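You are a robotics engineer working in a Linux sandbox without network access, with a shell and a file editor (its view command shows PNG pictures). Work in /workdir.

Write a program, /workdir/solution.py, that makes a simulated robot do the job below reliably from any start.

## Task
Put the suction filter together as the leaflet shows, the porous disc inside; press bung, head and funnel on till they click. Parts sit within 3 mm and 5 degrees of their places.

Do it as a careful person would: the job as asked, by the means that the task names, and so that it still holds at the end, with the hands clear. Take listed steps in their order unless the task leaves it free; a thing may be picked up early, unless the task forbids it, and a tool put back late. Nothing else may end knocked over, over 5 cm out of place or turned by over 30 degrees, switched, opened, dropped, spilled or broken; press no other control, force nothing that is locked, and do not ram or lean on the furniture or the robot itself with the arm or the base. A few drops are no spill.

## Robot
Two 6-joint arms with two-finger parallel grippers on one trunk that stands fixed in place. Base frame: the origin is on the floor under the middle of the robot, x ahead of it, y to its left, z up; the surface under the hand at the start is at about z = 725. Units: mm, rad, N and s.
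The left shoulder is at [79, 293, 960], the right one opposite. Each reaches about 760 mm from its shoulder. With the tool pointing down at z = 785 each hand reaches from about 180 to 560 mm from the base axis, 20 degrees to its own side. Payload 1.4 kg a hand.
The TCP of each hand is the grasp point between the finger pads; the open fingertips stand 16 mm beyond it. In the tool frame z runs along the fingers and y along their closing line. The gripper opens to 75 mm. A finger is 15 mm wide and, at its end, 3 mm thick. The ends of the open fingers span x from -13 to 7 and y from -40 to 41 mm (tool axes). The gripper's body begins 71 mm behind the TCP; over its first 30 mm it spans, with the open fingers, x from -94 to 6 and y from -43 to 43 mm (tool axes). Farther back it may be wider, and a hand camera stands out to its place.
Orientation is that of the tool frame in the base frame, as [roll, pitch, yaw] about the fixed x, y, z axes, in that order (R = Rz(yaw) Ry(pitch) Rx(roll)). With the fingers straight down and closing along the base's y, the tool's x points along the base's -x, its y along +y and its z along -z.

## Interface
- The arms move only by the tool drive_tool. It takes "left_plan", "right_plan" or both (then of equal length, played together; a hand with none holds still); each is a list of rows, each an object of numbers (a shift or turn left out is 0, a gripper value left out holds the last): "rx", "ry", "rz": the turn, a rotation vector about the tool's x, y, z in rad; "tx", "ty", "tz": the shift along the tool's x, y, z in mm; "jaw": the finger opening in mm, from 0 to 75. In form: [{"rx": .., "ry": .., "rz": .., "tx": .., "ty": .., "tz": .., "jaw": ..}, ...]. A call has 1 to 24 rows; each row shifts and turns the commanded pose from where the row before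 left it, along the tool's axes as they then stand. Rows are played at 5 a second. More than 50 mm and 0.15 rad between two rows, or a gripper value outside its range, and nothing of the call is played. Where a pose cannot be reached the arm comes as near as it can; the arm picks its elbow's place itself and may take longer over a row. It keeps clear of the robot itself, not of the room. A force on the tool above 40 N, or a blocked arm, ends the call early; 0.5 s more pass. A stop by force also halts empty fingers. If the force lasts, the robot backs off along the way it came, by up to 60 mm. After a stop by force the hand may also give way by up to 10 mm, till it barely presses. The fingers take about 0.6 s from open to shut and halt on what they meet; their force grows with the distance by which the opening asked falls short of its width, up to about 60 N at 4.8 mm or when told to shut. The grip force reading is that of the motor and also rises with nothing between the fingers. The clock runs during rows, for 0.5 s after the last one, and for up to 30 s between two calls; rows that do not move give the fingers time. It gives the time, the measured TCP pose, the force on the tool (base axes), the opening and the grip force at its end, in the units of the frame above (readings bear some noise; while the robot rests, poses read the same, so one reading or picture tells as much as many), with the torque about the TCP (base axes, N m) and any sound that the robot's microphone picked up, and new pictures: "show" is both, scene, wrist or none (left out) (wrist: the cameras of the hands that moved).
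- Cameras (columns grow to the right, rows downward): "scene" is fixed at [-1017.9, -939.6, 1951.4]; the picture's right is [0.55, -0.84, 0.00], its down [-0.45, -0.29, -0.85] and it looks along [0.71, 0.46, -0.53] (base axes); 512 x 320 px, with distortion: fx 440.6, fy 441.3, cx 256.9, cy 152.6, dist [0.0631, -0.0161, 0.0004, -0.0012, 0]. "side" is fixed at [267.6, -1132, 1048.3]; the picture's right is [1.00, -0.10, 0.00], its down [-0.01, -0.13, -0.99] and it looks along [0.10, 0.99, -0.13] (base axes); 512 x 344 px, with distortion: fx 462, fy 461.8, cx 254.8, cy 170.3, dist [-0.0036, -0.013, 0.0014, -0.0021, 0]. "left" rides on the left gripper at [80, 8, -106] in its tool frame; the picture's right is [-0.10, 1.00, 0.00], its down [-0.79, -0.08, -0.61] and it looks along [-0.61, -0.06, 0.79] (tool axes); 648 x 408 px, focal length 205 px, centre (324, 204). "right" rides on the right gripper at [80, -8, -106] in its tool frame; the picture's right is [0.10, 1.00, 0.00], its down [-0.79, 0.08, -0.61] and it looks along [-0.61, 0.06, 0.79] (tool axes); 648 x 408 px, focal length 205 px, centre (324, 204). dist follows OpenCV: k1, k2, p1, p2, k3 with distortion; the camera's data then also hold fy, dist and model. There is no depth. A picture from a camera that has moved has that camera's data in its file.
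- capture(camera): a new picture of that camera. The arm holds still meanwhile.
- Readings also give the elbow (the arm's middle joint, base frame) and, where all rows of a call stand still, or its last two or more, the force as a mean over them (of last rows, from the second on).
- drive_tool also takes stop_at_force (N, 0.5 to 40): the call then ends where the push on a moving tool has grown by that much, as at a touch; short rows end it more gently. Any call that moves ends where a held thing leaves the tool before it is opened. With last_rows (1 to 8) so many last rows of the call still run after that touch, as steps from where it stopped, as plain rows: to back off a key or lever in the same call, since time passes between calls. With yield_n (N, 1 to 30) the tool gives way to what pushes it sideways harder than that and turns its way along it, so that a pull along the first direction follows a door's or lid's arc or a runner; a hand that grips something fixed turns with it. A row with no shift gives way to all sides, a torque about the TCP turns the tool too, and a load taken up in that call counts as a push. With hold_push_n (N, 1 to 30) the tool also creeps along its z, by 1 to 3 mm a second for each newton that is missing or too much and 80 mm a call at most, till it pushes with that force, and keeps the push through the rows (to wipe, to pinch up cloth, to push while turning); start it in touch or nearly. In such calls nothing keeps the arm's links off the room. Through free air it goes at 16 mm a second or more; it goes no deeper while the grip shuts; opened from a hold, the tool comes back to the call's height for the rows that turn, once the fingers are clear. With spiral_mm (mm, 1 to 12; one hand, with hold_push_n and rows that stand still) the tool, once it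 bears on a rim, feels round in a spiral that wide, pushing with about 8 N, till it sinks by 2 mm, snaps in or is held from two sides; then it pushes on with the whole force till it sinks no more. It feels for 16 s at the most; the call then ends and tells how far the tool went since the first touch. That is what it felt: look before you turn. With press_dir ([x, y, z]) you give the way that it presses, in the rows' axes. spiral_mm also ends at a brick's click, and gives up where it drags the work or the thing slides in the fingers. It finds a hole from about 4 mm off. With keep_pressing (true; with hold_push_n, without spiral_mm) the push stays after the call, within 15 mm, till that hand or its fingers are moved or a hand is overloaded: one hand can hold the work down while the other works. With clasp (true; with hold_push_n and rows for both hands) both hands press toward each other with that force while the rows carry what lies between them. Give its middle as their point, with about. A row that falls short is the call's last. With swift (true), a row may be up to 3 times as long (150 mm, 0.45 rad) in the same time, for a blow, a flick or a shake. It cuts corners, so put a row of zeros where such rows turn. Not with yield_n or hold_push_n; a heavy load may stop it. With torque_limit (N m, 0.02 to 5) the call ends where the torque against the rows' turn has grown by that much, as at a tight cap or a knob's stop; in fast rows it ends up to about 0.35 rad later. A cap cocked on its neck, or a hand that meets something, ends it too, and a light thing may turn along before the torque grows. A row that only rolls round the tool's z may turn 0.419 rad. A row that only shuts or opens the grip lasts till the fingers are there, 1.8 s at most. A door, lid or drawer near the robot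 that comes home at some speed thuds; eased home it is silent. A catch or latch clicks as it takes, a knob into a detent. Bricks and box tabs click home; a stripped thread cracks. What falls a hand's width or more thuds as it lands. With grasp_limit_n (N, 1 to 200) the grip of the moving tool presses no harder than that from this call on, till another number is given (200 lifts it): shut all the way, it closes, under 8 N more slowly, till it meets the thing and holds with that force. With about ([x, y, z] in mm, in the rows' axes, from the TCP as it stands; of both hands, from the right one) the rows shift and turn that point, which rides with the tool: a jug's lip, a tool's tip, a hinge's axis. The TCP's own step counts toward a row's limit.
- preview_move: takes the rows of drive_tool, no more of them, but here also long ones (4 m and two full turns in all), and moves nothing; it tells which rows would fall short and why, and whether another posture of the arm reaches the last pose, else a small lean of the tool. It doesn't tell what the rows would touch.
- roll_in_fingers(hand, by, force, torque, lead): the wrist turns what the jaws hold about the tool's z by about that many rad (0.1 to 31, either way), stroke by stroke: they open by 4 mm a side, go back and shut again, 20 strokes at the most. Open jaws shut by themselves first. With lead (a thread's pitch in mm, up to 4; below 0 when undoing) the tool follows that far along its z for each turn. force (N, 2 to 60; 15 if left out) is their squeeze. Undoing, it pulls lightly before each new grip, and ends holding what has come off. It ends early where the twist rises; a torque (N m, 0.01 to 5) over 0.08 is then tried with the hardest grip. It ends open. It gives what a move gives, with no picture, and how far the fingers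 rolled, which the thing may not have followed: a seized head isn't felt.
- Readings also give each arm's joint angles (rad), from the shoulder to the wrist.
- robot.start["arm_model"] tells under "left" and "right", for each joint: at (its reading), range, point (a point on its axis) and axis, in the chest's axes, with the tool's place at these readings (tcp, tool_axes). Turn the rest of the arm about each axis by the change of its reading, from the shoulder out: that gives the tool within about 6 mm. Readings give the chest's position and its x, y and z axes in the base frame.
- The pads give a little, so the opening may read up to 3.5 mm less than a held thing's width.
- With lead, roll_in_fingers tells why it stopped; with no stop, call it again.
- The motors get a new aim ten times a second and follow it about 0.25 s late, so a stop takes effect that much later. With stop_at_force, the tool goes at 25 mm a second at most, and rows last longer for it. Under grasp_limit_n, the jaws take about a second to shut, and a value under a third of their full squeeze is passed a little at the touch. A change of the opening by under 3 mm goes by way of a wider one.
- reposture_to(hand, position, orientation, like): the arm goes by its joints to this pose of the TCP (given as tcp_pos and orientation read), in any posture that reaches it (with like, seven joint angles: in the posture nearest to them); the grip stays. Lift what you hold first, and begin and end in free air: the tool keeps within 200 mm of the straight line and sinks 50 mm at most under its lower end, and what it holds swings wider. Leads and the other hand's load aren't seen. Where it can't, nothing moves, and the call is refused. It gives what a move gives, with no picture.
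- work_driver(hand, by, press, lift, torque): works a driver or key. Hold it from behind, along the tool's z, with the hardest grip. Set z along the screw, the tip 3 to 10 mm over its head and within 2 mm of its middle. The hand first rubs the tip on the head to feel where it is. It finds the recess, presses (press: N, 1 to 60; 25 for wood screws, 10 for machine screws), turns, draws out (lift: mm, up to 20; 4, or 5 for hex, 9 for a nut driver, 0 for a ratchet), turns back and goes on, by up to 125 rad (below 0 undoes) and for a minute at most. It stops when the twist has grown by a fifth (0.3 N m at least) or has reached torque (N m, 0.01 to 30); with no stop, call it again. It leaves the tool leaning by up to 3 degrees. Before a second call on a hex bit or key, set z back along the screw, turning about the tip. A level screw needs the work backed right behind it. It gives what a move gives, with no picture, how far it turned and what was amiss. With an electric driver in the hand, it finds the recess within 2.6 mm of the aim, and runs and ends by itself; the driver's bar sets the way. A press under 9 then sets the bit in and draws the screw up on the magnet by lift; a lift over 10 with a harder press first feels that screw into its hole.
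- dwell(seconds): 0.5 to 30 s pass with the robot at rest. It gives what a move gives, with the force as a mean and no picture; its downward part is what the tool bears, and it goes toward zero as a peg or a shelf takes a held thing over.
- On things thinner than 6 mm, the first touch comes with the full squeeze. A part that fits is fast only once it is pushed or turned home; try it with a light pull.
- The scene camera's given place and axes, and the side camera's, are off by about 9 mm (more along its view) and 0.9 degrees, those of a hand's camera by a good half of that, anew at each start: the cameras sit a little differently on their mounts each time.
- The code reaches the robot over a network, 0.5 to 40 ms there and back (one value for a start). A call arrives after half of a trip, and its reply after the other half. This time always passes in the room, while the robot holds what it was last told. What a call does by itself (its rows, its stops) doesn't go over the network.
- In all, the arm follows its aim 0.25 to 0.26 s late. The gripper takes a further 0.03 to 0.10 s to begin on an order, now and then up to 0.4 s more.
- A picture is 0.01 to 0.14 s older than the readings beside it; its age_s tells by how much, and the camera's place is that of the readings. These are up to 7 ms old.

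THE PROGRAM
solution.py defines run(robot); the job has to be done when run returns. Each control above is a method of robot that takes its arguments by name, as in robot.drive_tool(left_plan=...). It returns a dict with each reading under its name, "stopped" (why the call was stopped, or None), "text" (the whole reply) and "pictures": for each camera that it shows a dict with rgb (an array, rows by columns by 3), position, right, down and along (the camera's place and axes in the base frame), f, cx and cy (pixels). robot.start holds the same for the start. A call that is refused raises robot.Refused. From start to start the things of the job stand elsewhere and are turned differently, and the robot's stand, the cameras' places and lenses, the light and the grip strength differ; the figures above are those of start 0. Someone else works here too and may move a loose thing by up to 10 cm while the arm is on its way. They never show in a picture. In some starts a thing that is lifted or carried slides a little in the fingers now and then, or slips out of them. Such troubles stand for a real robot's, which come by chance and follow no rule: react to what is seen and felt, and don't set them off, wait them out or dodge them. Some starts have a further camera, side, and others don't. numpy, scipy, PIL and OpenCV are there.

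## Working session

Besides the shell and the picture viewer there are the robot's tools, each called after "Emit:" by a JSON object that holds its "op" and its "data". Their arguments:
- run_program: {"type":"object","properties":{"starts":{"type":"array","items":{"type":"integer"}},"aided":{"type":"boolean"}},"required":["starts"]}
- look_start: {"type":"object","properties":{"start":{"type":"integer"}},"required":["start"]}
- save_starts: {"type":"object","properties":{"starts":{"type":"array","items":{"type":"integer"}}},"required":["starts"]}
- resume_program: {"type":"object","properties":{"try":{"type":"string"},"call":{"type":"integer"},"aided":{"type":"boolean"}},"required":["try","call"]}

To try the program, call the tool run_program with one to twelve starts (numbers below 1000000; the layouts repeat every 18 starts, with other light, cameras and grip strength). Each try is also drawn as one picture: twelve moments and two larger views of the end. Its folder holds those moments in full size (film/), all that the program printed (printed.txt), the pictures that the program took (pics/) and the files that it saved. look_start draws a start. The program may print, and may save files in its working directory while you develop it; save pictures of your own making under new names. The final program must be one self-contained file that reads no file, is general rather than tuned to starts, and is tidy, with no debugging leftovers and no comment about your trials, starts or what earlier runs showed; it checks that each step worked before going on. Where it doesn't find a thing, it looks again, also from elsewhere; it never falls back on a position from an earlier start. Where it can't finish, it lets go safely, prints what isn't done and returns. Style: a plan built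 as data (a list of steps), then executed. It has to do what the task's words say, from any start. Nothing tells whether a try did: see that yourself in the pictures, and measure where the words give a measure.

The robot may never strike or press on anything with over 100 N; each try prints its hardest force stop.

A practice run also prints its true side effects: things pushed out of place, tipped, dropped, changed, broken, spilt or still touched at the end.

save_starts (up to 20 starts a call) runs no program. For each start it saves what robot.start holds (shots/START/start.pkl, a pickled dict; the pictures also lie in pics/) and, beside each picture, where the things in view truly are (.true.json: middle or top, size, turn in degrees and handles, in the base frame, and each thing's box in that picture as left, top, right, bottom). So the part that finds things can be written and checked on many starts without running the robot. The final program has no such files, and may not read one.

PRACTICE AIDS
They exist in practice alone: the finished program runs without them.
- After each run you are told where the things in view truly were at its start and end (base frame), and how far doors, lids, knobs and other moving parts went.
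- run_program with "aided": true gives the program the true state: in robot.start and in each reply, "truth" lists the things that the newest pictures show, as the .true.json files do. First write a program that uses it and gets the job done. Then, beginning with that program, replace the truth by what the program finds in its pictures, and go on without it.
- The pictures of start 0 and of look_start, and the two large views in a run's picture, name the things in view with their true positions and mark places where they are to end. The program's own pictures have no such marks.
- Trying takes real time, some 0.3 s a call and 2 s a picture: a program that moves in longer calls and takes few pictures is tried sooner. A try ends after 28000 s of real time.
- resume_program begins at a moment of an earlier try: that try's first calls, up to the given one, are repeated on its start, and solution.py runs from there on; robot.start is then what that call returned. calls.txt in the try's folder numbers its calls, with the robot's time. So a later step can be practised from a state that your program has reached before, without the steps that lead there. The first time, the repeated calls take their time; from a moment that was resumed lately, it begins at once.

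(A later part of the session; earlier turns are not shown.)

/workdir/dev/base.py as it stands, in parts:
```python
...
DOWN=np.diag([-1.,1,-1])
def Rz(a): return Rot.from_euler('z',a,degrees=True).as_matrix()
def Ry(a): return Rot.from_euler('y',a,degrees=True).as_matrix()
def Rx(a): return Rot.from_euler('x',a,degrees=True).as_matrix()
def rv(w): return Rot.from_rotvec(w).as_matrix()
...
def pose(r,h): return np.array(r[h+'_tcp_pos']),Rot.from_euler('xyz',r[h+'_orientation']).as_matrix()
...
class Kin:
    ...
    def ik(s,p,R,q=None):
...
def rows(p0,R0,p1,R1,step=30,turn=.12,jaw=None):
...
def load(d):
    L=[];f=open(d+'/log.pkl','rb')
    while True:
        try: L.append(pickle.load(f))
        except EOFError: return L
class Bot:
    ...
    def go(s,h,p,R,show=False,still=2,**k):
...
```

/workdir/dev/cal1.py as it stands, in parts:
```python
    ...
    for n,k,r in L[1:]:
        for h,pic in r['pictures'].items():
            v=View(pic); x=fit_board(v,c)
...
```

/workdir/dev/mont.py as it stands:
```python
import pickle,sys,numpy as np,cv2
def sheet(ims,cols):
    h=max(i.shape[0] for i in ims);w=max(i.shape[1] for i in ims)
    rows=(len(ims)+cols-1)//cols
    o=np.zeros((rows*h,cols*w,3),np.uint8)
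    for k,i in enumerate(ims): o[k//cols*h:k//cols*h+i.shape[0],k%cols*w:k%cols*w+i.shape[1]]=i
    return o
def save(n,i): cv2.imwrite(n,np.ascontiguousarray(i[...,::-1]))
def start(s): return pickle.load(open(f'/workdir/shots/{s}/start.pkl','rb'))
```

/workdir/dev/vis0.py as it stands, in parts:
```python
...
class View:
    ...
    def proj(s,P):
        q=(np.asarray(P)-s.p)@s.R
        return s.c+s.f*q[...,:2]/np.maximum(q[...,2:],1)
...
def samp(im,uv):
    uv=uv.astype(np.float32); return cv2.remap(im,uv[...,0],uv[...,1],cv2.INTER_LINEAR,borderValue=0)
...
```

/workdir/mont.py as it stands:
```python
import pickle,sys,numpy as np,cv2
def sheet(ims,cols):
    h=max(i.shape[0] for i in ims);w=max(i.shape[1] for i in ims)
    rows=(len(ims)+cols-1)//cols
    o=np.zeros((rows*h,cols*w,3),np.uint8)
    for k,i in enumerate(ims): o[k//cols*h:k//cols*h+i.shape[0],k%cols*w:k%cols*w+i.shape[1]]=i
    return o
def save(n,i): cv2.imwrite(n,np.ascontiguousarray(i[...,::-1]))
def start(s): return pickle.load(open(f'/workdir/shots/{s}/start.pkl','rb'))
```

```bash
cd /workdir/dev; python3 -c "
from vis0 import *
D=pickle.load(open('cal1.pkl','rb'))
ims=[]
for s,h in ((3,'left'),(0,'right')):
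    V=[v for v in D if v.s==s and v.h==h][:26]
    m=np.mean([v.rgb for v in V],0)[::-1,::-1]
    m=(255*np.clip(m/160,0,1)**.7).astype(np.uint8)[0:250,110:540]
    ims.append(cv2.resize(m,None,fx=3,fy=3,interpolation=cv2.INTER_CUBIC))
save('../v/a.png',sheet(ims,1))
"
cd ..; cat > solution.py <<'E'
import sys; sys.path.insert(0,'/workdir/dev')
from base import *
def run(robot):
    sys.stdout=open('out.txt','w')
    b=Bot(robot)
    T={t['name']:t for t in robot.start['truth']}
    c=np.array(T['filter set board']['centre'])
    b.go('left',[260,400,980],Rz(20)@DOWN); b.go('right',[260,-400,980],Rz(-20)@DOWN)
    rng=np.random.default_rng(1)
    for h,sg in (('left',1),('right',-1)):
        n=0
        while n<6:
            p=np.array([c[0]+rng.uniform(-100,30),c[1]+sg*rng.uniform(0,170),rng.uniform(900,980)])
            R=Rz(rng.uniform(-50,30)*sg)@Ry(rng.uniform(-25,10))@Rx(rng.uniform(-15,15))@DOWN
            n+=b.go(h,p,R,True)
        for nm in ('suction foot','rubber bung','filter head','porous disc','filter funnel','funnel lid'):
            p=np.array(T[nm]['centre']); p[2]=T[nm]['foot_top_z'][1]
            if (p[1]-c[1])*sg<0: continue
            az=np.degrees(np.arctan2(p[1]-300*sg,p[0]-60))
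            for t,da,fw,up in ((5,0,30,40),(30,-25,50,40),(30,25,0,35),(50,0,50,60)):
                R=Rz(az+da)@Ry(-t)@DOWN; q=p+Rz(az+da)@[fw,0,up]
                if t==5: b.go(h,[*q[:2],900],Rz(az)@Ry(-20)@DOWN)
                b.go(h,q,R,True)
            b.go(h,[*p[:2],920],Rz(az)@Ry(-30)@DOWN)
        b.go(h,[260,400*sg,980],Rz(20*sg)@DOWN)
    b.go('right',[330,-60,880],DOWN,True)
    for p,az,t in (([330,10,930],-90,40),([330,70,940],-90,40),([380,70,930],-110,40),([260,60,920],-60,40)):
        if p[1]>50: b.go('left',p,Rz(az)@Ry(-t)@DOWN,True)
    sys.stdout.flush()
E
```

```text
(no output)
```

View /workdir/v/a.png

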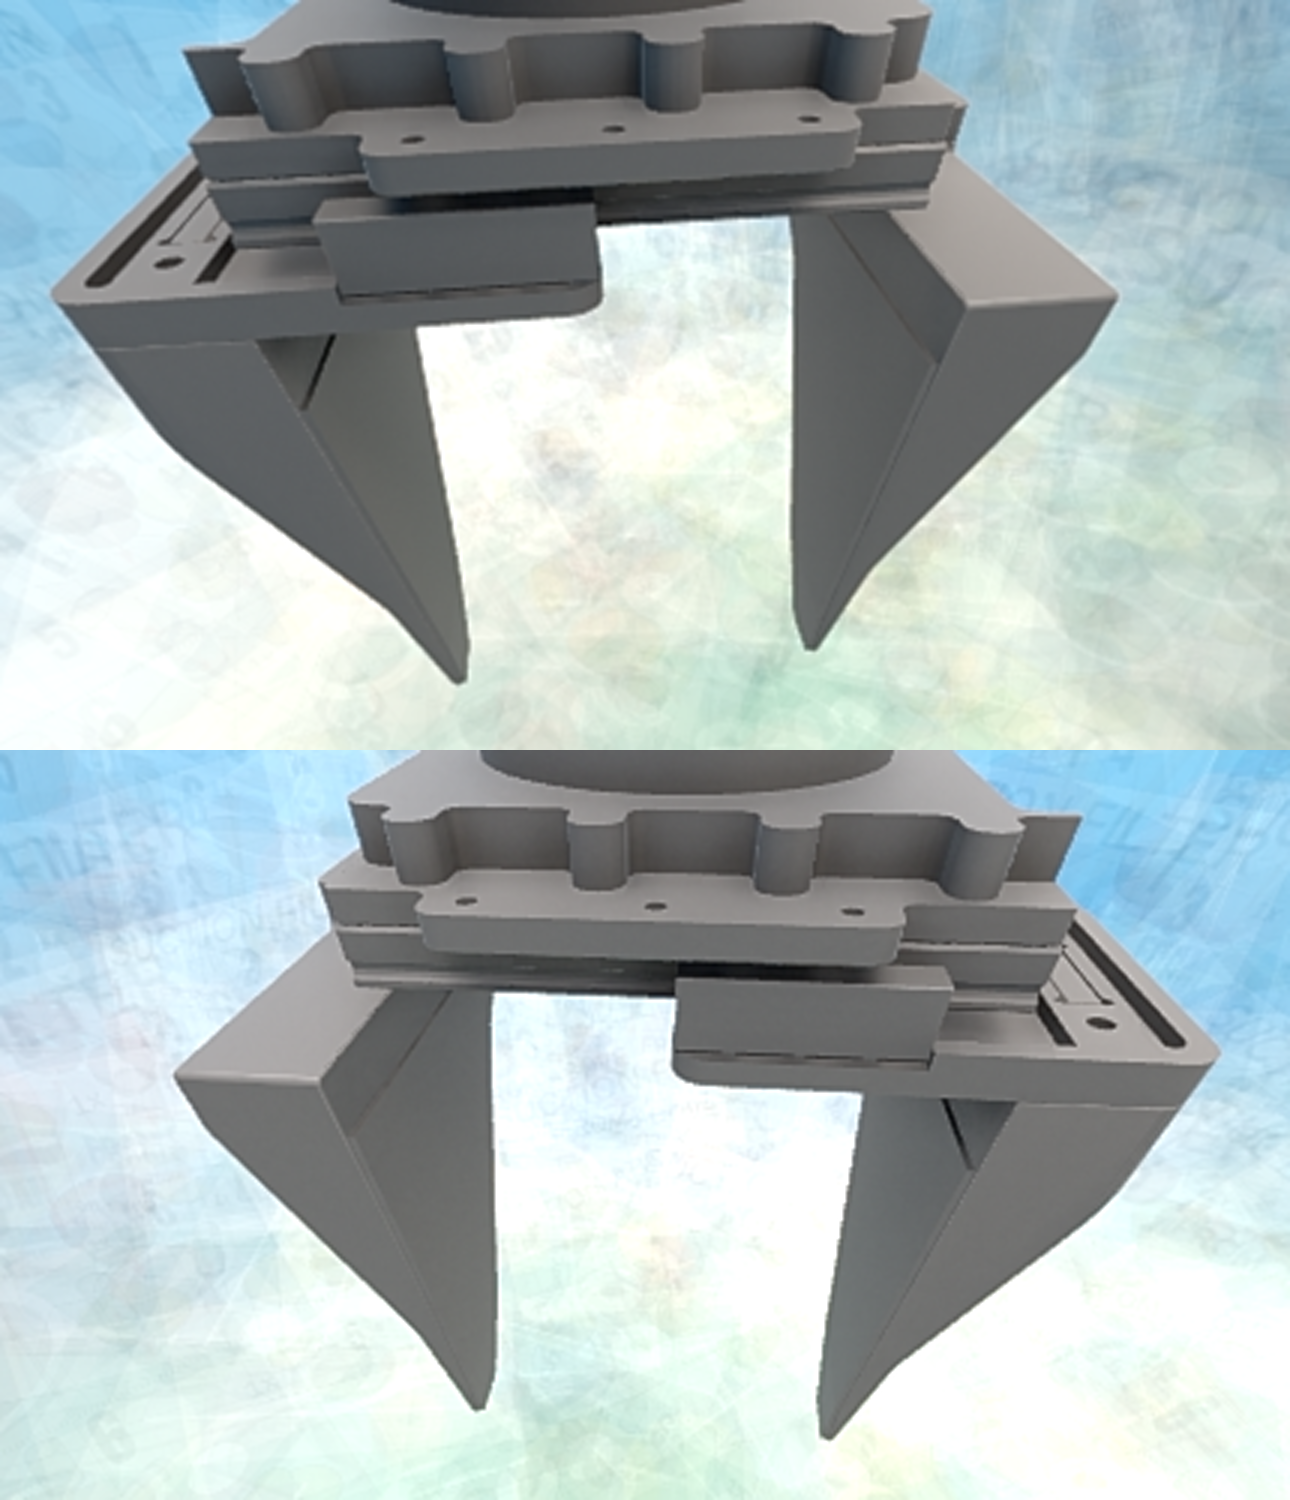

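Emit:
{"op": "run_program", "data": {"starts": [3,11,13,14], "aided": true}}

```text
start 3: the program ran to its end; ended at 130 s after 61 calls; force stops 0; side effects: none; picture: runs/004_start3/film.png
truly, at the start (base frame, mm): porous disc middle [233.0, 133.0, 731.0], turned 70.0 degrees; funnel lid middle [315.0, -282.0, 747.0], turned 150.0 degrees; rubber bung middle [400.0, 55.0, 747.0], turned 158.0 degrees; filter head middle [455.0, -230.0, 761.0], turned -164.0 degrees; filter funnel middle [226.0, -75.0, 762.0], turned 8.0 degrees; suction foot middle [407.0, -60.0, 762.0], turned -90.0 degrees; filter set board middle [380.0, -60.0, 743.0], turned -90.0 degrees; suction filter leaflet middle [658.0, -128.0, 858.0], turned -87.0 degrees
truly, at the end (base frame, mm): porous disc middle [233.0, 133.0, 731.0], turned 70.0 degrees; funnel lid middle [315.0, -282.0, 747.0], turned 150.0 degrees; rubber bung middle [400.0, 55.0, 747.0], turned 158.0 degrees; filter head middle [455.0, -230.0, 761.0], turned -164.0 degrees; filter funnel middle [226.0, -75.0, 762.0], turned 8.0 degrees; suction foot middle [407.0, -60.0, 762.0], turned -90.0 degrees; filter set board middle [380.0, -60.0, 743.0], turned -90.0 degrees; suction filter leaflet middle [658.0, -128.0, 858.0], turned -87.0 degrees

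start 11: the program ran to its end; ended at 131 s after 61 calls; force stops 0; side effects: none; picture: runs/004_start11/film.png
truly, at the start (base frame, mm): porous disc middle [510.0, 181.0, 735.0], turned 88.0 degrees; funnel lid middle [420.0, -181.0, 747.0], turned 93.0 degrees; rubber bung middle [241.0, 83.0, 744.0], turned -87.0 degrees; filter head middle [283.0, -19.0, 761.0], turned 51.0 degrees; filter funnel middle [327.0, 225.0, 770.0], turned 117.0 degrees; suction foot middle [407.0, 40.0, 762.0], turned -90.0 degrees; filter set board middle [380.0, 40.0, 743.0], turned -90.0 degrees; suction filter leaflet middle [689.0, 62.0, 858.0], turned -88.0 degrees
truly, at the end (base frame, mm): porous disc middle [510.0, 181.0, 735.0], turned 88.0 degrees; funnel lid middle [420.0, -181.0, 747.0], turned 93.0 degrees; rubber bung middle [241.0, 83.0, 744.0], turned -87.0 degrees; filter head middle [283.0, -19.0, 761.0], turned 51.0 degrees; filter funnel middle [327.0, 225.0, 770.0], turned 117.0 degrees; suction foot middle [407.0, 40.0, 762.0], turned -90.0 degrees; filter set board middle [380.0, 40.0, 743.0], turned -90.0 degrees; suction filter leaflet middle [689.0, 62.0, 858.0], turned -88.0 degrees

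start 13: the program ran to its end; ended at 130 s after 60 calls; force stops 0; side effects: none; picture: runs/004_start13/film.png
truly, at the start (base frame, mm): porous disc middle [297.0, 137.0, 735.0], turned 133.0 degrees; funnel lid middle [351.0, -165.0, 747.0], turned -143.0 degrees; rubber bung middle [507.0, 217.0, 747.0], turned 104.0 degrees; filter head middle [317.0, -70.0, 761.0], turned -163.0 degrees; filter funnel middle [447.0, 108.0, 770.0], turned 77.0 degrees; filter set board middle [430.0, -10.0, 743.0], turned -90.0 degrees; suction foot middle [457.0, -10.0, 762.0], turned -90.0 degrees
truly, at the end (base frame, mm): porous disc middle [297.0, 137.0, 735.0], turned 133.0 degrees; funnel lid middle [351.0, -165.0, 747.0], turned -143.0 degrees; rubber bung middle [507.0, 217.0, 747.0], turned 104.0 degrees; filter head middle [317.0, -70.0, 761.0], turned -163.0 degrees; filter funnel middle [447.0, 108.0, 770.0], turned 77.0 degrees; filter set board middle [430.0, -10.0, 743.0], turned -90.0 degrees; suction foot middle [457.0, -10.0, 762.0], turned -90.0 degrees; suction filter leaflet middle [740.0, -31.0, 858.0], turned -95.0 degrees

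start 14: the program ran to its end; ended at 127 s after 59 calls; force stops 0; side effects: none; picture: runs/004_start14/film.png
truly, at the start (base frame, mm): porous disc middle [321.0, 113.0, 739.0], turned 100.0 degrees; funnel lid middle [375.0, -312.0, 747.0], turned 14.0 degrees; rubber bung middle [395.0, 132.0, 747.0], turned 132.0 degrees; filter head middle [469.0, 83.0, 761.0], turned 174.0 degrees; filter funnel middle [318.0, -136.0, 770.0], turned -85.0 degrees; suction foot middle [457.0, -110.0, 762.0], turned -90.0 degrees; filter set board middle [430.0, -110.0, 743.0], turned -90.0 degrees; suction filter leaflet middle [694.0, -133.0, 858.0], turned -84.0 degrees
truly, at the end (base frame, mm): porous disc middle [321.0, 113.0, 739.0], turned 100.0 degrees; funnel lid middle [375.0, -312.0, 747.0], turned 14.0 degrees; rubber bung middle [395.0, 132.0, 747.0], turned 132.0 degrees; filter head middle [469.0, 83.0, 761.0], turned 174.0 degrees; filter funnel middle [318.0, -136.0, 770.0], turned -85.0 degrees; suction foot middle [457.0, -110.0, 762.0], turned -90.0 degrees; filter set board middle [430.0, -110.0, 743.0], turned -90.0 degrees; suction filter leaflet middle [694.0, -133.0, 858.0], turned -84.0 degrees
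```

```bash
cd /workdir/dev; cat > show1.py <<'E'
from vis0 import *
out={}
for s in (3,11,13,14):
    L=load(f'../runs/004_start{s}')
    T={t['name']:t for t in L[0][2]['truth']}
    for i,(n,k,r) in enumerate(L[1:-3]):
        for h,pic in r['pictures'].items():
            v=View(pic)
            for nm in ('suction foot','rubber bung','filter head','porous disc','filter funnel','funnel lid'):
                c=np.array(T[nm]['centre']); d=((c-v.p)@v.R)[2]; u=v.proj(c)
                if 30<d<190 and abs(u[0]-324)<90 and 60<u[1]<260:
                    w=int(205/d*(55 if 'foot' in nm or 'filter funnel' in nm else 45))
                    im=cv2.getRectSubPix(v.rgb,(2*w,2*w),tuple(u))[::-1,::-1]
                    im=cv2.resize(im,(260,260),interpolation=cv2.INTER_CUBIC); cv2.putText(im,f'{s}:{i+1}',(3,15),0,.5,(255,0,255))
                    out.setdefault(nm,[]).append((d,im))
ims=[]
for nm in out: ims+=[i for d,i in sorted(out[nm],key=lambda a:a[0])[:6]]
save('../v/a.png',sheet(ims,6))
ims=[]
for s in (11,13):
    L=load(f'../runs/004_start{s}')
    ims+=[r['pictures']['left']['rgb'][::-1,::-1] for n,k,r in L[-3:] if 'left' in r['pictures']]
save('../v/b.png',sheet(ims[:4],2))
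E
python3 show1.py
```

```text
(no output)
```

View /workdir/v/a.png

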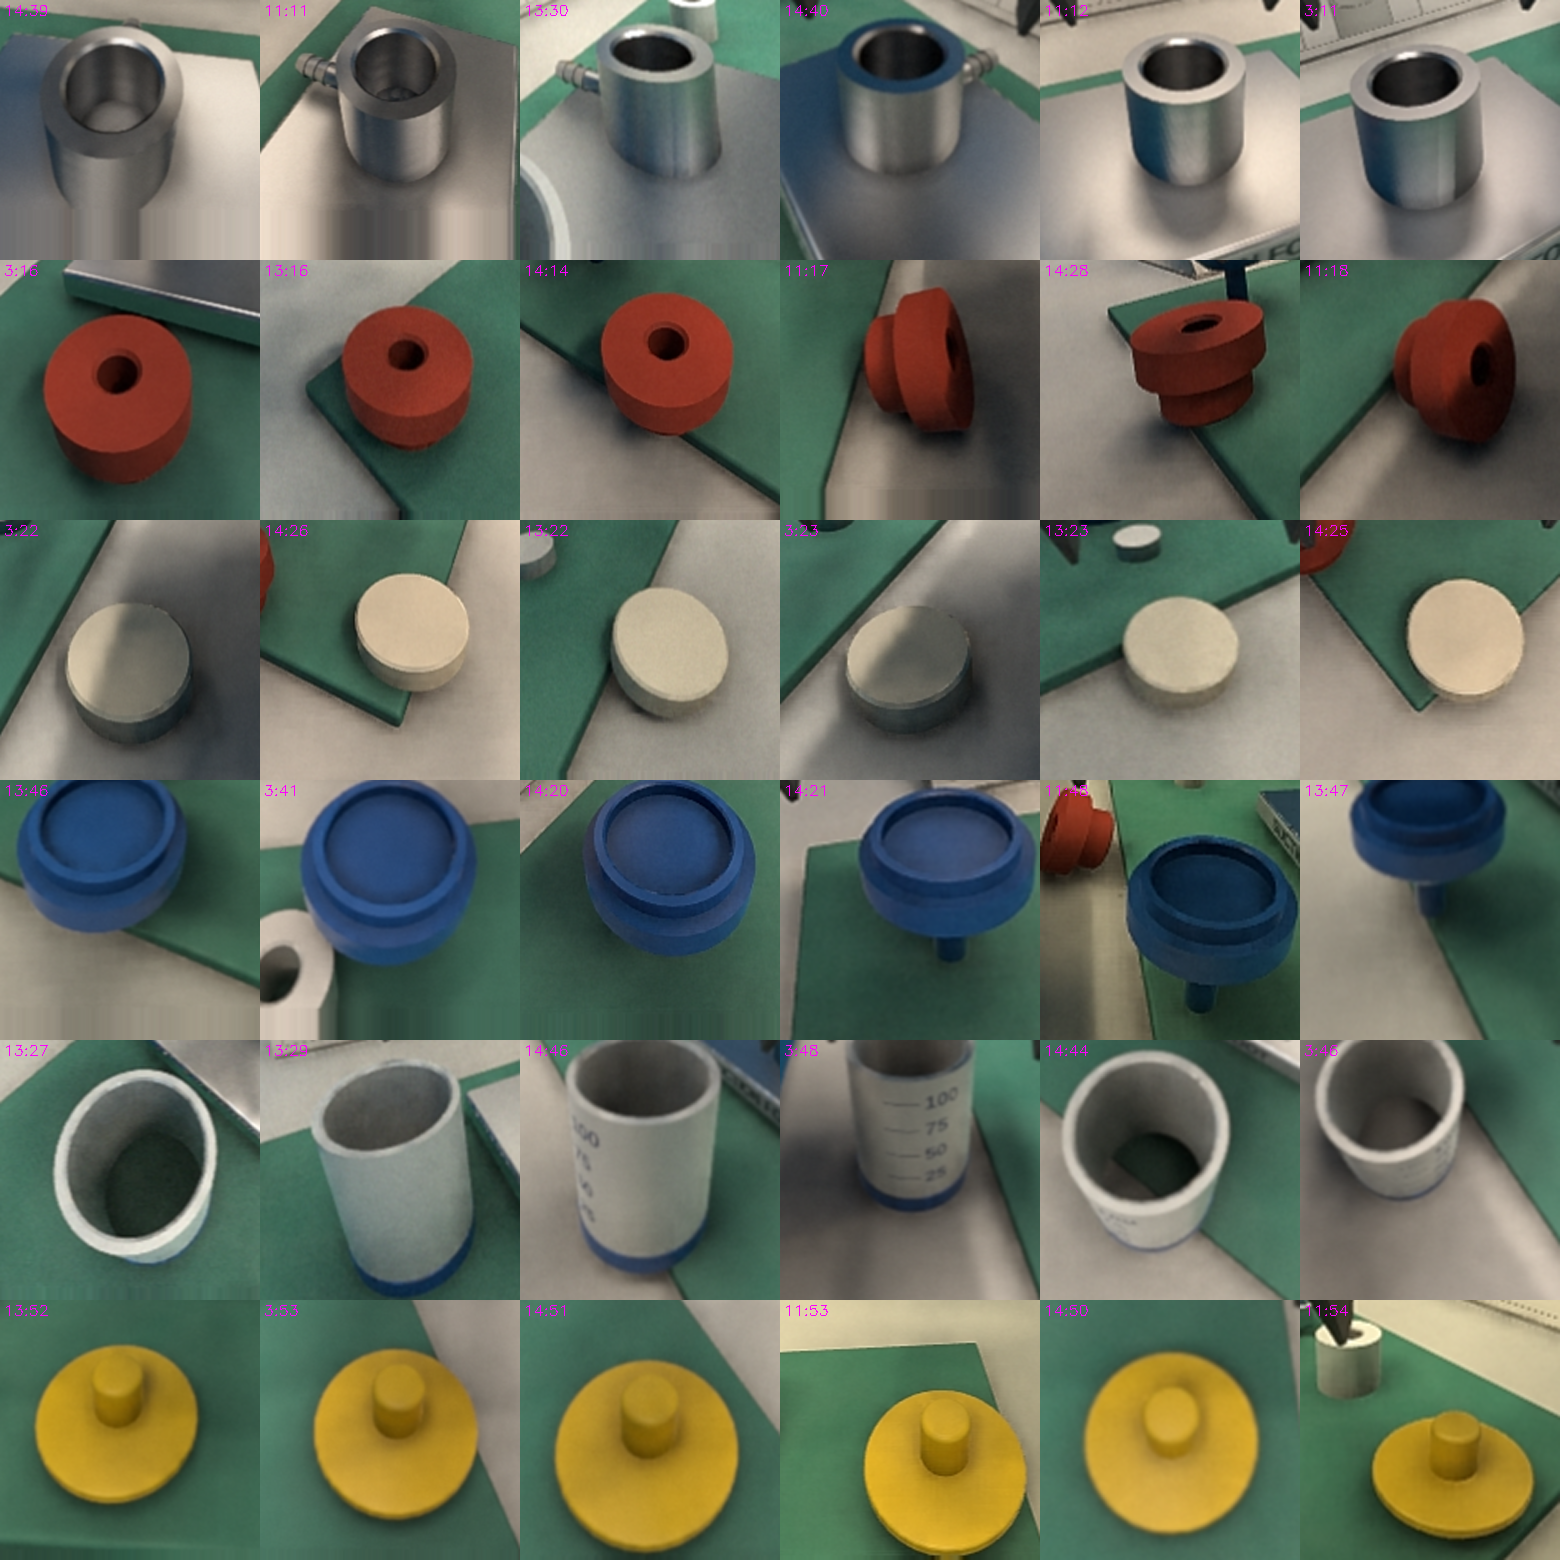

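View /workdir/v/b.png

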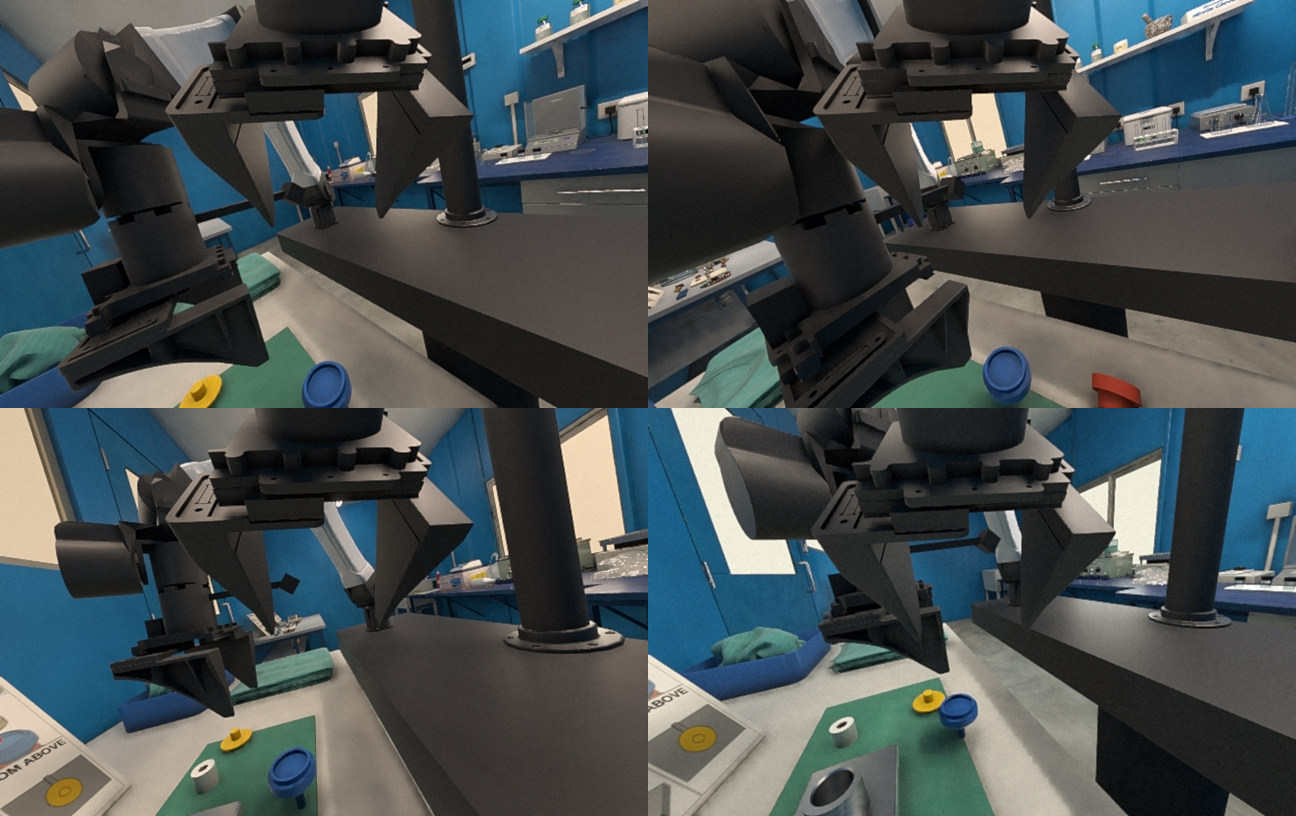

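Emit:
{"op": "save_starts", "data": {"starts": [20,21,22,23,24,25,26,27,28,29,30,31,32,33,34,35,36,37,38,39]}}

```text
shots/20: start.pkl, pics/000_scene.true.json, pics/000_right.true.json, pics/000_left.true.json, pics/000_side.true.json
shots/21: start.pkl, pics/000_scene.true.json, pics/000_right.true.json, pics/000_left.true.json, pics/000_side.true.json
shots/22: start.pkl, pics/000_scene.true.json, pics/000_right.true.json, pics/000_left.true.json, pics/000_side.true.json
shots/23: start.pkl, pics/000_scene.true.json, pics/000_right.true.json, pics/000_left.true.json, pics/000_side.true.json
shots/24: start.pkl, pics/000_scene.true.json, pics/000_right.true.json, pics/000_left.true.json, pics/000_side.true.json
shots/25: start.pkl, pics/000_scene.true.json, pics/000_right.true.json, pics/000_left.true.json, pics/000_side.true.json
shots/26: start.pkl, pics/000_scene.true.json, pics/000_right.true.json, pics/000_left.true.json, pics/000_side.true.json
shots/27: start.pkl, pics/000_scene.true.json, pics/000_right.true.json, pics/000_left.true.json, pics/000_side.true.json
shots/28: start.pkl, pics/000_scene.true.json, pics/000_right.true.json, pics/000_left.true.json, pics/000_side.true.json
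shots/29: start.pkl, pics/000_scene.true.json, pics/000_right.true.json, pics/000_left.true.json, pics/000_side.true.json
shots/30: start.pkl, pics/000_scene.true.json, pics/000_right.true.json, pics/000_left.true.json, pics/000_side.true.json
shots/31: start.pkl, pics/000_scene.true.json, pics/000_right.true.json, pics/000_left.true.json, pics/000_side.true.json
shots/32: start.pkl, pics/000_scene.true.json, pics/000_right.true.json, pics/000_left.true.json, pics/000_side.true.json
shots/33: start.pkl, pics/000_scene.true.json, pics/000_right.true.json, pics/000_left.true.json, pics/000_side.true.json
shots/34: start.pkl, pics/000_scene.true.json, pics/000_right.true.json, pics/000_left.true.json, pics/000_side.true.json
shots/35: start.pkl, pics/000_scene.true.json, pics/000_right.true.json, pics/000_left.true.json, pics/000_side.true.json
shots/36: start.pkl, pics/000_scene.true.json, pics/000_right.true.json, pics/000_left.true.json, pics/000_side.true.json
shots/37: start.pkl, pics/000_scene.true.json, pics/000_right.true.json, pics/000_left.true.json, pics/000_side.true.json
shots/38: start.pkl, pics/000_scene.true.json, pics/000_right.true.json, pics/000_left.true.json, pics/000_side.true.json
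shots/39: start.pkl, pics/000_scene.true.json, pics/000_right.true.json, pics/000_left.true.json, pics/000_side.true.json
```

```bash
cd /workdir/dev; cat > fing.py <<'E'
import os; os.environ['OMP_NUM_THREADS']='1'; os.environ['OPENBLAS_NUM_THREADS']='1'
from vis0 import *
from scipy.sparse import lil_matrix
np.set_printoptions(suppress=True,linewidth=200)
D=pickle.load(open('cal1.pkl','rb'))
# nominal mount
M={}
for h in ('left','right'):
    Rs=[];ps=[]
    for v in D:
        if v.h==h: p,R=pose(v.r,h); Rs.append(R.T@v.R0); ps.append(R.T@(v.p0-p))
    M[h]=(np.mean(ps,0),Rot.from_matrix(Rs).mean().as_matrix()); print(h,M[h])
p0,R0=M['left']; C=np.array([323.5,203.5]); F=204.9
def proj(P,x):
    q=(P-p0-x[3:])@(R0@rv(x[:3])); return C+F*q[:,:2]/q[:,2:]
# outline, with a guess of (axis,value)
pts=[((170,177),2,-66),((52,292),2,-66),((165,440),0,5),((388,608),0,5),((456,684),0,5),((467,680),0,5),((468,645),1,37.5),((419,340),1,39),
     ((793,250),1,-39),((794,605),1,-37.5),((806,649),0,5),((817,649),0,5),((872,567),0,5),((1085,352),0,5),((1117,295),2,-60),((965,168),2,-60)]
def prep(rgb,h):
    im=rgb.astype(np.float32).max(2)
    if h=='right': im=im[:,::-1]
    return np.ascontiguousarray(im)
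cams=[]
for s in (0,3,11):
    for h in ('left','right'):
        V=[v for v in D if v.s==s and v.h==h]
        cams.append(((s,h),[(prep(np.mean([v.rgb for v in V[:26]],0),h),75.)]+[(prep(v.rgb,h),v.r[h+'_grip_width']) for v in V[27:30]]))
        print([w for _,w in cams[-1][1]],V[30].r[h+'_grip_width'])
for s in range(40):
    if s in (0,3,11): continue
    d=start(s)
    for h in ('left','right'): cams.append(((s,h),[(prep(d['pictures'][h]['rgb'],h),d[h+'_grip_width'])]))
x3=np.r_[0,0,0,-3,-2,6.]
Vx=[]
for (a,b),ax,val in pts:
    u=np.array([647-((a+.5)/3-.5+110),407-((b+.5)/3-.5)]); d=R0@np.r_[(u-C)/F,1]; o=p0+x3[3:]; Vx.append(o+d*(val-o[ax])/d[ax])
Vx=np.array(Vx); print(Vx.round(1))
SEG=[(i,i+1) for i in range(15) if i!=7]
def samples(Vx):
    A=[];B=[];T=[]
    for i,j in SEG:
        n=max(1,int(np.linalg.norm(np.diff(proj(Vx[[i,j]],np.zeros(6)),axis=0))/5))
        for t in (np.arange(n)+1)/(n+1): A.append(i);B.append(j);T.append(t)
    return np.array(A),np.array(B),np.array(T)[:,None]
A,B,T=samples(Vx)
def geo(Vx,w):
    P=Vx[A]*(1-T)+Vx[B]*T; P[:,1]+=np.where(A<8,1,-1)*(w-75)/2; return P
def normals(Vx,w,x):
    P=geo(Vx,w); u=proj(P,x); t=proj(P+(Vx[B]-Vx[A])*.01,x)-u; n=np.c_[-t[:,1],t[:,0]]; return u,n/np.linalg.norm(n,axis=1)[:,None]
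def coarse(im):
    L=np.log(np.clip(cv2.GaussianBlur(im,(0,0),1.5),50,130))
    g=np.mgrid[-14:15:1.5,-14:15:1.5,-24:25:2].reshape(3,-1).T
    u,n=normals(Vx,75,np.zeros(6)); q=((geo(Vx,75)-p0)@R0)[None]-g[:,None]; u=C+F*q[...,:2]/q[...,2:]
    sc=(samp(L,u+3*n)-samp(L,u-3*n)).sum(1); return np.r_[0,0,0,R0@g[sc.argmax()]]
def meas(im,w,x,rad):
    u,n=normals(Vx,w,x); s=np.arange(-rad-1,rad+1.1,.5); c=samp(im,u[:,None]+n[:,None]*s[:,None])
    g=c[:,4:]-c[:,:-4]+c[:,3:-1]-c[:,1:-3]; i=np.clip((g/(c[:,:-4]+30)).argmax(1),1,g.shape[1]-2); k=np.arange(len(i))
    for _ in range(4): i=np.clip(i+(g[k,i+1]>g[k,i]),1,g.shape[1]-2)
    a,b,d=g[k,i-1],g[k,i],g[k,i+1]; o=s[i+2]+.5*np.clip(.5*(a-d)/np.minimum(a-2*b+d,-1e-3),-1,1)
    return u+n*o[:,None],n*np.clip((b[:,None]-15)/40,0,1)
X=np.array([coarse(c[1][0][0]) for c in cams]); print(X[:8].round(1))
V0=Vx.copy()
for rad in (5,4,3,2):
    O=[(ci,w,*meas(im,w,X[ci],rad+(4 if w<74 and rad>3 else 0))) for ci,c in enumerate(cams) for im,w in c[1]]
    def res(y):
        V=y[:48].reshape(16,3); X=y[48:].reshape(-1,6)
        return np.concatenate([((proj(geo(V,w),X[ci])-u)*n).sum(1) for ci,w,u,n in O]+[(V-V0).ravel()/30,(X/[.007,.007,.007,6,6,6]*.15).ravel()])
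    y=np.r_[Vx.ravel(),X.ravel()]; S=lil_matrix((len(res(y)),len(y)),dtype=int)
    for j,(ci,*_) in enumerate(O): S[j*len(A):(j+1)*len(A),:48]=1; S[j*len(A):(j+1)*len(A),48+6*ci:54+6*ci]=1
    for j in range(len(y)): S[len(O)*len(A)+j,j]=1
    from scipy.optimize._numdiff import approx_derivative
    for it in range(5):
        r=res(y); Jm=approx_derivative(res,y,method='2-point',sparsity=S); w=1/(1+(r/(rad/8))**2); w[len(O)*len(A):]=1
        Jw=Jm.multiply(w[:,None]); y=y-np.linalg.solve((Jw.T@Jm).toarray(),Jw.T@r)
    Vx=y[:48].reshape(16,3); X=y[48:].reshape(-1,6); print(rad,np.percentile(abs(res(y)[:len(O)*len(A)]),[50,90,97]))
print(Vx.round(2).tolist())
X[:,:3]=np.degrees(X[:,:3])
print(X.mean(0).round(2),X.std(0).round(2),(X[:,3:]@R0).std(0),abs(X[:,3:]@R0).max(0)); print(X[:6].round(1))
E
time python3 fing.py
```

```text
left (array([  79.50127266,    7.77982469, -105.79055411]), array([[-0.09715728, -0.78702291, -0.60922525],
       [ 0.99526901, -0.07698499, -0.05926984],
       [-0.00025448, -0.61210151,  0.79077916]]))
right (array([  79.52888385,   -7.91048328, -106.12407299]), array([[ 0.09787869, -0.78686343, -0.60931577],
       [ 0.99519833,  0.07726357,  0.06008843],
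       [-0.00020348, -0.61227141,  0.79064763]]))
[75.0, 55.0, 35.0, 15.0] 0.0
[75.0, 55.0, 35.0, 15.0] 0.0
[75.0, 55.0, 35.0, 15.0] 0.0
[75.0, 55.0, 35.0, 15.0] 0.0
[75.0, 55.1, 35.1, 15.1] 0.0
[75.0, 55.1, 35.1, 15.1] 0.0
[[-40.6  67.1 -66. ]
 [ -3.   67.  -66. ]
 [  5.   60.4 -50.8]
 [  5.   44.1 -13.7]
 [  5.   38.6  13.3]
 [  5.   36.   12.1]
 [ -6.9  37.5  16. ]
 [-46.9  39.  -35. ]
 [-57.7 -39.  -44.6]
 [ -7.2 -37.5  10.8]
 [  5.  -37.1  10.9]
 [  5.  -39.6  11.2]
 [  5.  -44.  -15. ]
 [  5.  -60.7 -56.1]
 [ -2.  -66.9 -60. ]
 [-51.8 -67.  -60. ]]
[[  0.    0.    0.    0.    5.5  -9.7]
 [  0.    0.    0.   -3.   -2.3   2.6]
 [  0.    0.    0.   -3.1  -2.3   5.1]
 [  0.    0.    0.   -4.   -3.9  -3.4]
 [  0.    0.    0.    2.6   2.8  -2.9]
 [  0.    0.    0.   -0.1  -5.  -10.6]
 [  0.    0.    0.   -3.2  -0.8   5.1]
 [  0.    0.    0.   -6.8  -1.2   2.3]]
5 [0.13308303 0.52853327 2.16957465]
4 [0.09564397 0.3873216  1.64105189]
3 [0.06844053 0.30596505 0.97631735]
2 [0.06528651 0.30630827 0.64416487]
[[-21.44, 60.09, -68.59], [3.74, 61.96, -67.25], [5.09, 60.92, -49.68], [5.82, 44.69, -12.69], [4.73, 39.03, 22.54], [14.22, 37.47, 18.56], [-7.4, 37.36, 12.62], [-59.89, 40.1, -48.85], [-52.83, -39.45, -39.07], [-7.29, -37.58, 14.98], [5.94, -38.01, 16.3], [4.88, -41.55, 10.43], [5.25, -45.16, -11.47], [5.27, -62.98, -53.57], [5.15, -63.14, -61.51], [-55.41, -62.49, -61.91]]
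[ 0.    0.05  0.08 -0.71  0.15 -0.31] [0.28 0.32 0.29 4.64 2.97 5.03] [2.96751886 2.90847689 6.19147048] [ 9.43779013  8.88049856 14.42086521]
[[-0.5  0.8 -0.1  2.3  2.6 -8.1]
 [ 0.2 -0.1 -0.1 -2.2 -2.3  3.9]
 [ 0.4  0.9  0.6 -1.7 -4.2  5.9]
 [-0.1  0.7  0.1 -2.  -5.7 -2.7]
 [-0.1  0.4 -0.3  4.3  1.3 -2.6]
 [-0.5  0.3  0.2  1.7 -5.7 -8.3]]
real	0m10.363s
user	0m9.797s
sys	0m0.906s
```

```bash
cd /workdir; cat > solution.py <<'E'
import sys; sys.path.insert(0,'/workdir/dev')
from base import *
def run(robot):
    sys.stdout=open('out.txt','w',1)
    b=Bot(robot)
    b.go('left',[260,400,980],Rz(20)@DOWN); b.go('right',[260,-400,980],Rz(-20)@DOWN)
    h='left'
    rng=np.random.default_rng(0)
    R=Rz(10)@Ry(-25)@DOWN; p=np.array([520,400,800.])
    b.go(h,p,R,jaw=0)
    print('SMALL')
    for i in range(3): b.go(h,p,R,still=0)
    for i in range(14):
        p=p+rng.normal(0,1,3); b.go(h,p,R,still=1)
    print('PRESS')
    for z in (760,750,745,740,735,730,725,720,715,710,705,700,720,740,760,800):
        b.go(h,[520,400,z],R,step=5,still=3)
        print('      ',b.r[h+'_ft_torque'])
        if b.r['stopped']: print(b.r['text']); b.cmd[h]=pose(b.r,h); b.go(h,[520,400,800],R); break
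    print('STOP')
    rs=rows(*b.cmd[h],np.array([520,400,720.]),R,step=5)
    r=b.robot.drive_tool(left_plan=rs,stop_at_force=8); print(r['text'])
    b.cmd[h]=pose(r,h); b.go(h,[520,400,800],R); b.go(h,[520,400,750],R)
    r=b.robot.drive_tool(left_plan=[{'tx':0}]*15,hold_push_n=20,press_dir=list(R.T@[0,0,-1])); print(r['text'])
    r=b.robot.drive_tool(left_plan=[{'tx':0}]*3); print(r['text'])
    b.cmd[h]=pose(r,h); b.go(h,[520,400,800],R)
    print('SELF')
    for t in (0,15,30):
      for yaw in (0,-45,-90):
        for x in (180,210,240):
            R1=Rz(yaw)@Ry(-t)@DOWN; p1=np.array([x,60,745.])
            o=b.robot.preview_move(left_plan=rows(*b.cmd[h],p1,R1,step=100,turn=.4)); print(t,yaw,x,b.k[h].ik(p1,R1)[1].round(),o['text'])
    print({k:v for k,v in o.items() if k!='truth'})
E
```

```text
(no output)
```

Emit:
{"op": "run_program", "data": {"starts": [3,14]}}

```text
start 3: the program ran to its end; ended at 53 s after 64 calls; force stops 1, the hardest at 46 N; side effects: none; picture: runs/006_start3/film.png
truly, at the start (base frame, mm): porous disc middle [233.0, 133.0, 731.0], turned 70.0 degrees; funnel lid middle [315.0, -282.0, 747.0], turned 150.0 degrees; rubber bung middle [400.0, 55.0, 747.0], turned 158.0 degrees; filter head middle [455.0, -230.0, 761.0], turned -164.0 degrees; filter funnel middle [226.0, -75.0, 762.0], turned 8.0 degrees; suction foot middle [407.0, -60.0, 762.0], turned -90.0 degrees; filter set board middle [380.0, -60.0, 743.0], turned -90.0 degrees; suction filter leaflet middle [658.0, -128.0, 858.0], turned -87.0 degrees
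truly, at the end (base frame, mm): porous disc middle [233.0, 133.0, 731.0], turned 70.0 degrees; funnel lid middle [315.0, -282.0, 747.0], turned 150.0 degrees; rubber bung middle [400.0, 55.0, 747.0], turned 158.0 degrees; filter head middle [455.0, -230.0, 761.0], turned -164.0 degrees; filter funnel middle [226.0, -75.0, 762.0], turned 8.0 degrees; folded teal t-shirt middle [374.0, -619.0, 754.0], turned -89.0 degrees; folded teal t-shirt middle [391.0, -614.0, 734.0], turned -91.0 degrees; suction foot middle [407.0, -60.0, 762.0], turned -90.0 degrees; filter set board middle [380.0, -60.0, 743.0], turned -90.0 degrees

start 14: the program ran to its end; ended at 50 s after 62 calls; force stops 1, the hardest at 41 N; side effects: none; picture: runs/006_start14/film.png
truly, at the start (base frame, mm): porous disc middle [321.0, 113.0, 739.0], turned 100.0 degrees; funnel lid middle [375.0, -312.0, 747.0], turned 14.0 degrees; rubber bung middle [395.0, 132.0, 747.0], turned 132.0 degrees; filter head middle [469.0, 83.0, 761.0], turned 174.0 degrees; filter funnel middle [318.0, -136.0, 770.0], turned -85.0 degrees; suction foot middle [457.0, -110.0, 762.0], turned -90.0 degrees; filter set board middle [430.0, -110.0, 743.0], turned -90.0 degrees; suction filter leaflet middle [694.0, -133.0, 858.0], turned -84.0 degrees
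truly, at the end (base frame, mm): porous disc middle [321.0, 113.0, 739.0], turned 100.0 degrees; funnel lid middle [375.0, -312.0, 747.0], turned 14.0 degrees; rubber bung middle [395.0, 132.0, 747.0], turned 132.0 degrees; filter head middle [469.0, 83.0, 761.0], turned 174.0 degrees; filter funnel middle [318.0, -136.0, 770.0], turned -85.0 degrees; folded teal t-shirt middle [424.0, -669.0, 754.0], turned -89.0 degrees; folded teal t-shirt middle [441.0, -664.0, 734.0], turned -91.0 degrees; filter set board middle [430.0, -110.0, 743.0], turned -90.0 degrees; suction foot middle [457.0, -110.0, 762.0], turned -90.0 degrees
```

```bash
cd /workdir; grep -v '^right_\|^chest\|elbow' runs/005_start3/out.txt | cut -c1-260; sed -n 22,50p runs/005_start14/out.txt
```

```text
grep: runs/005_start3/out.txt: No such file or directory
sed: can't read runs/005_start14/out.txt: No such file or directory
```

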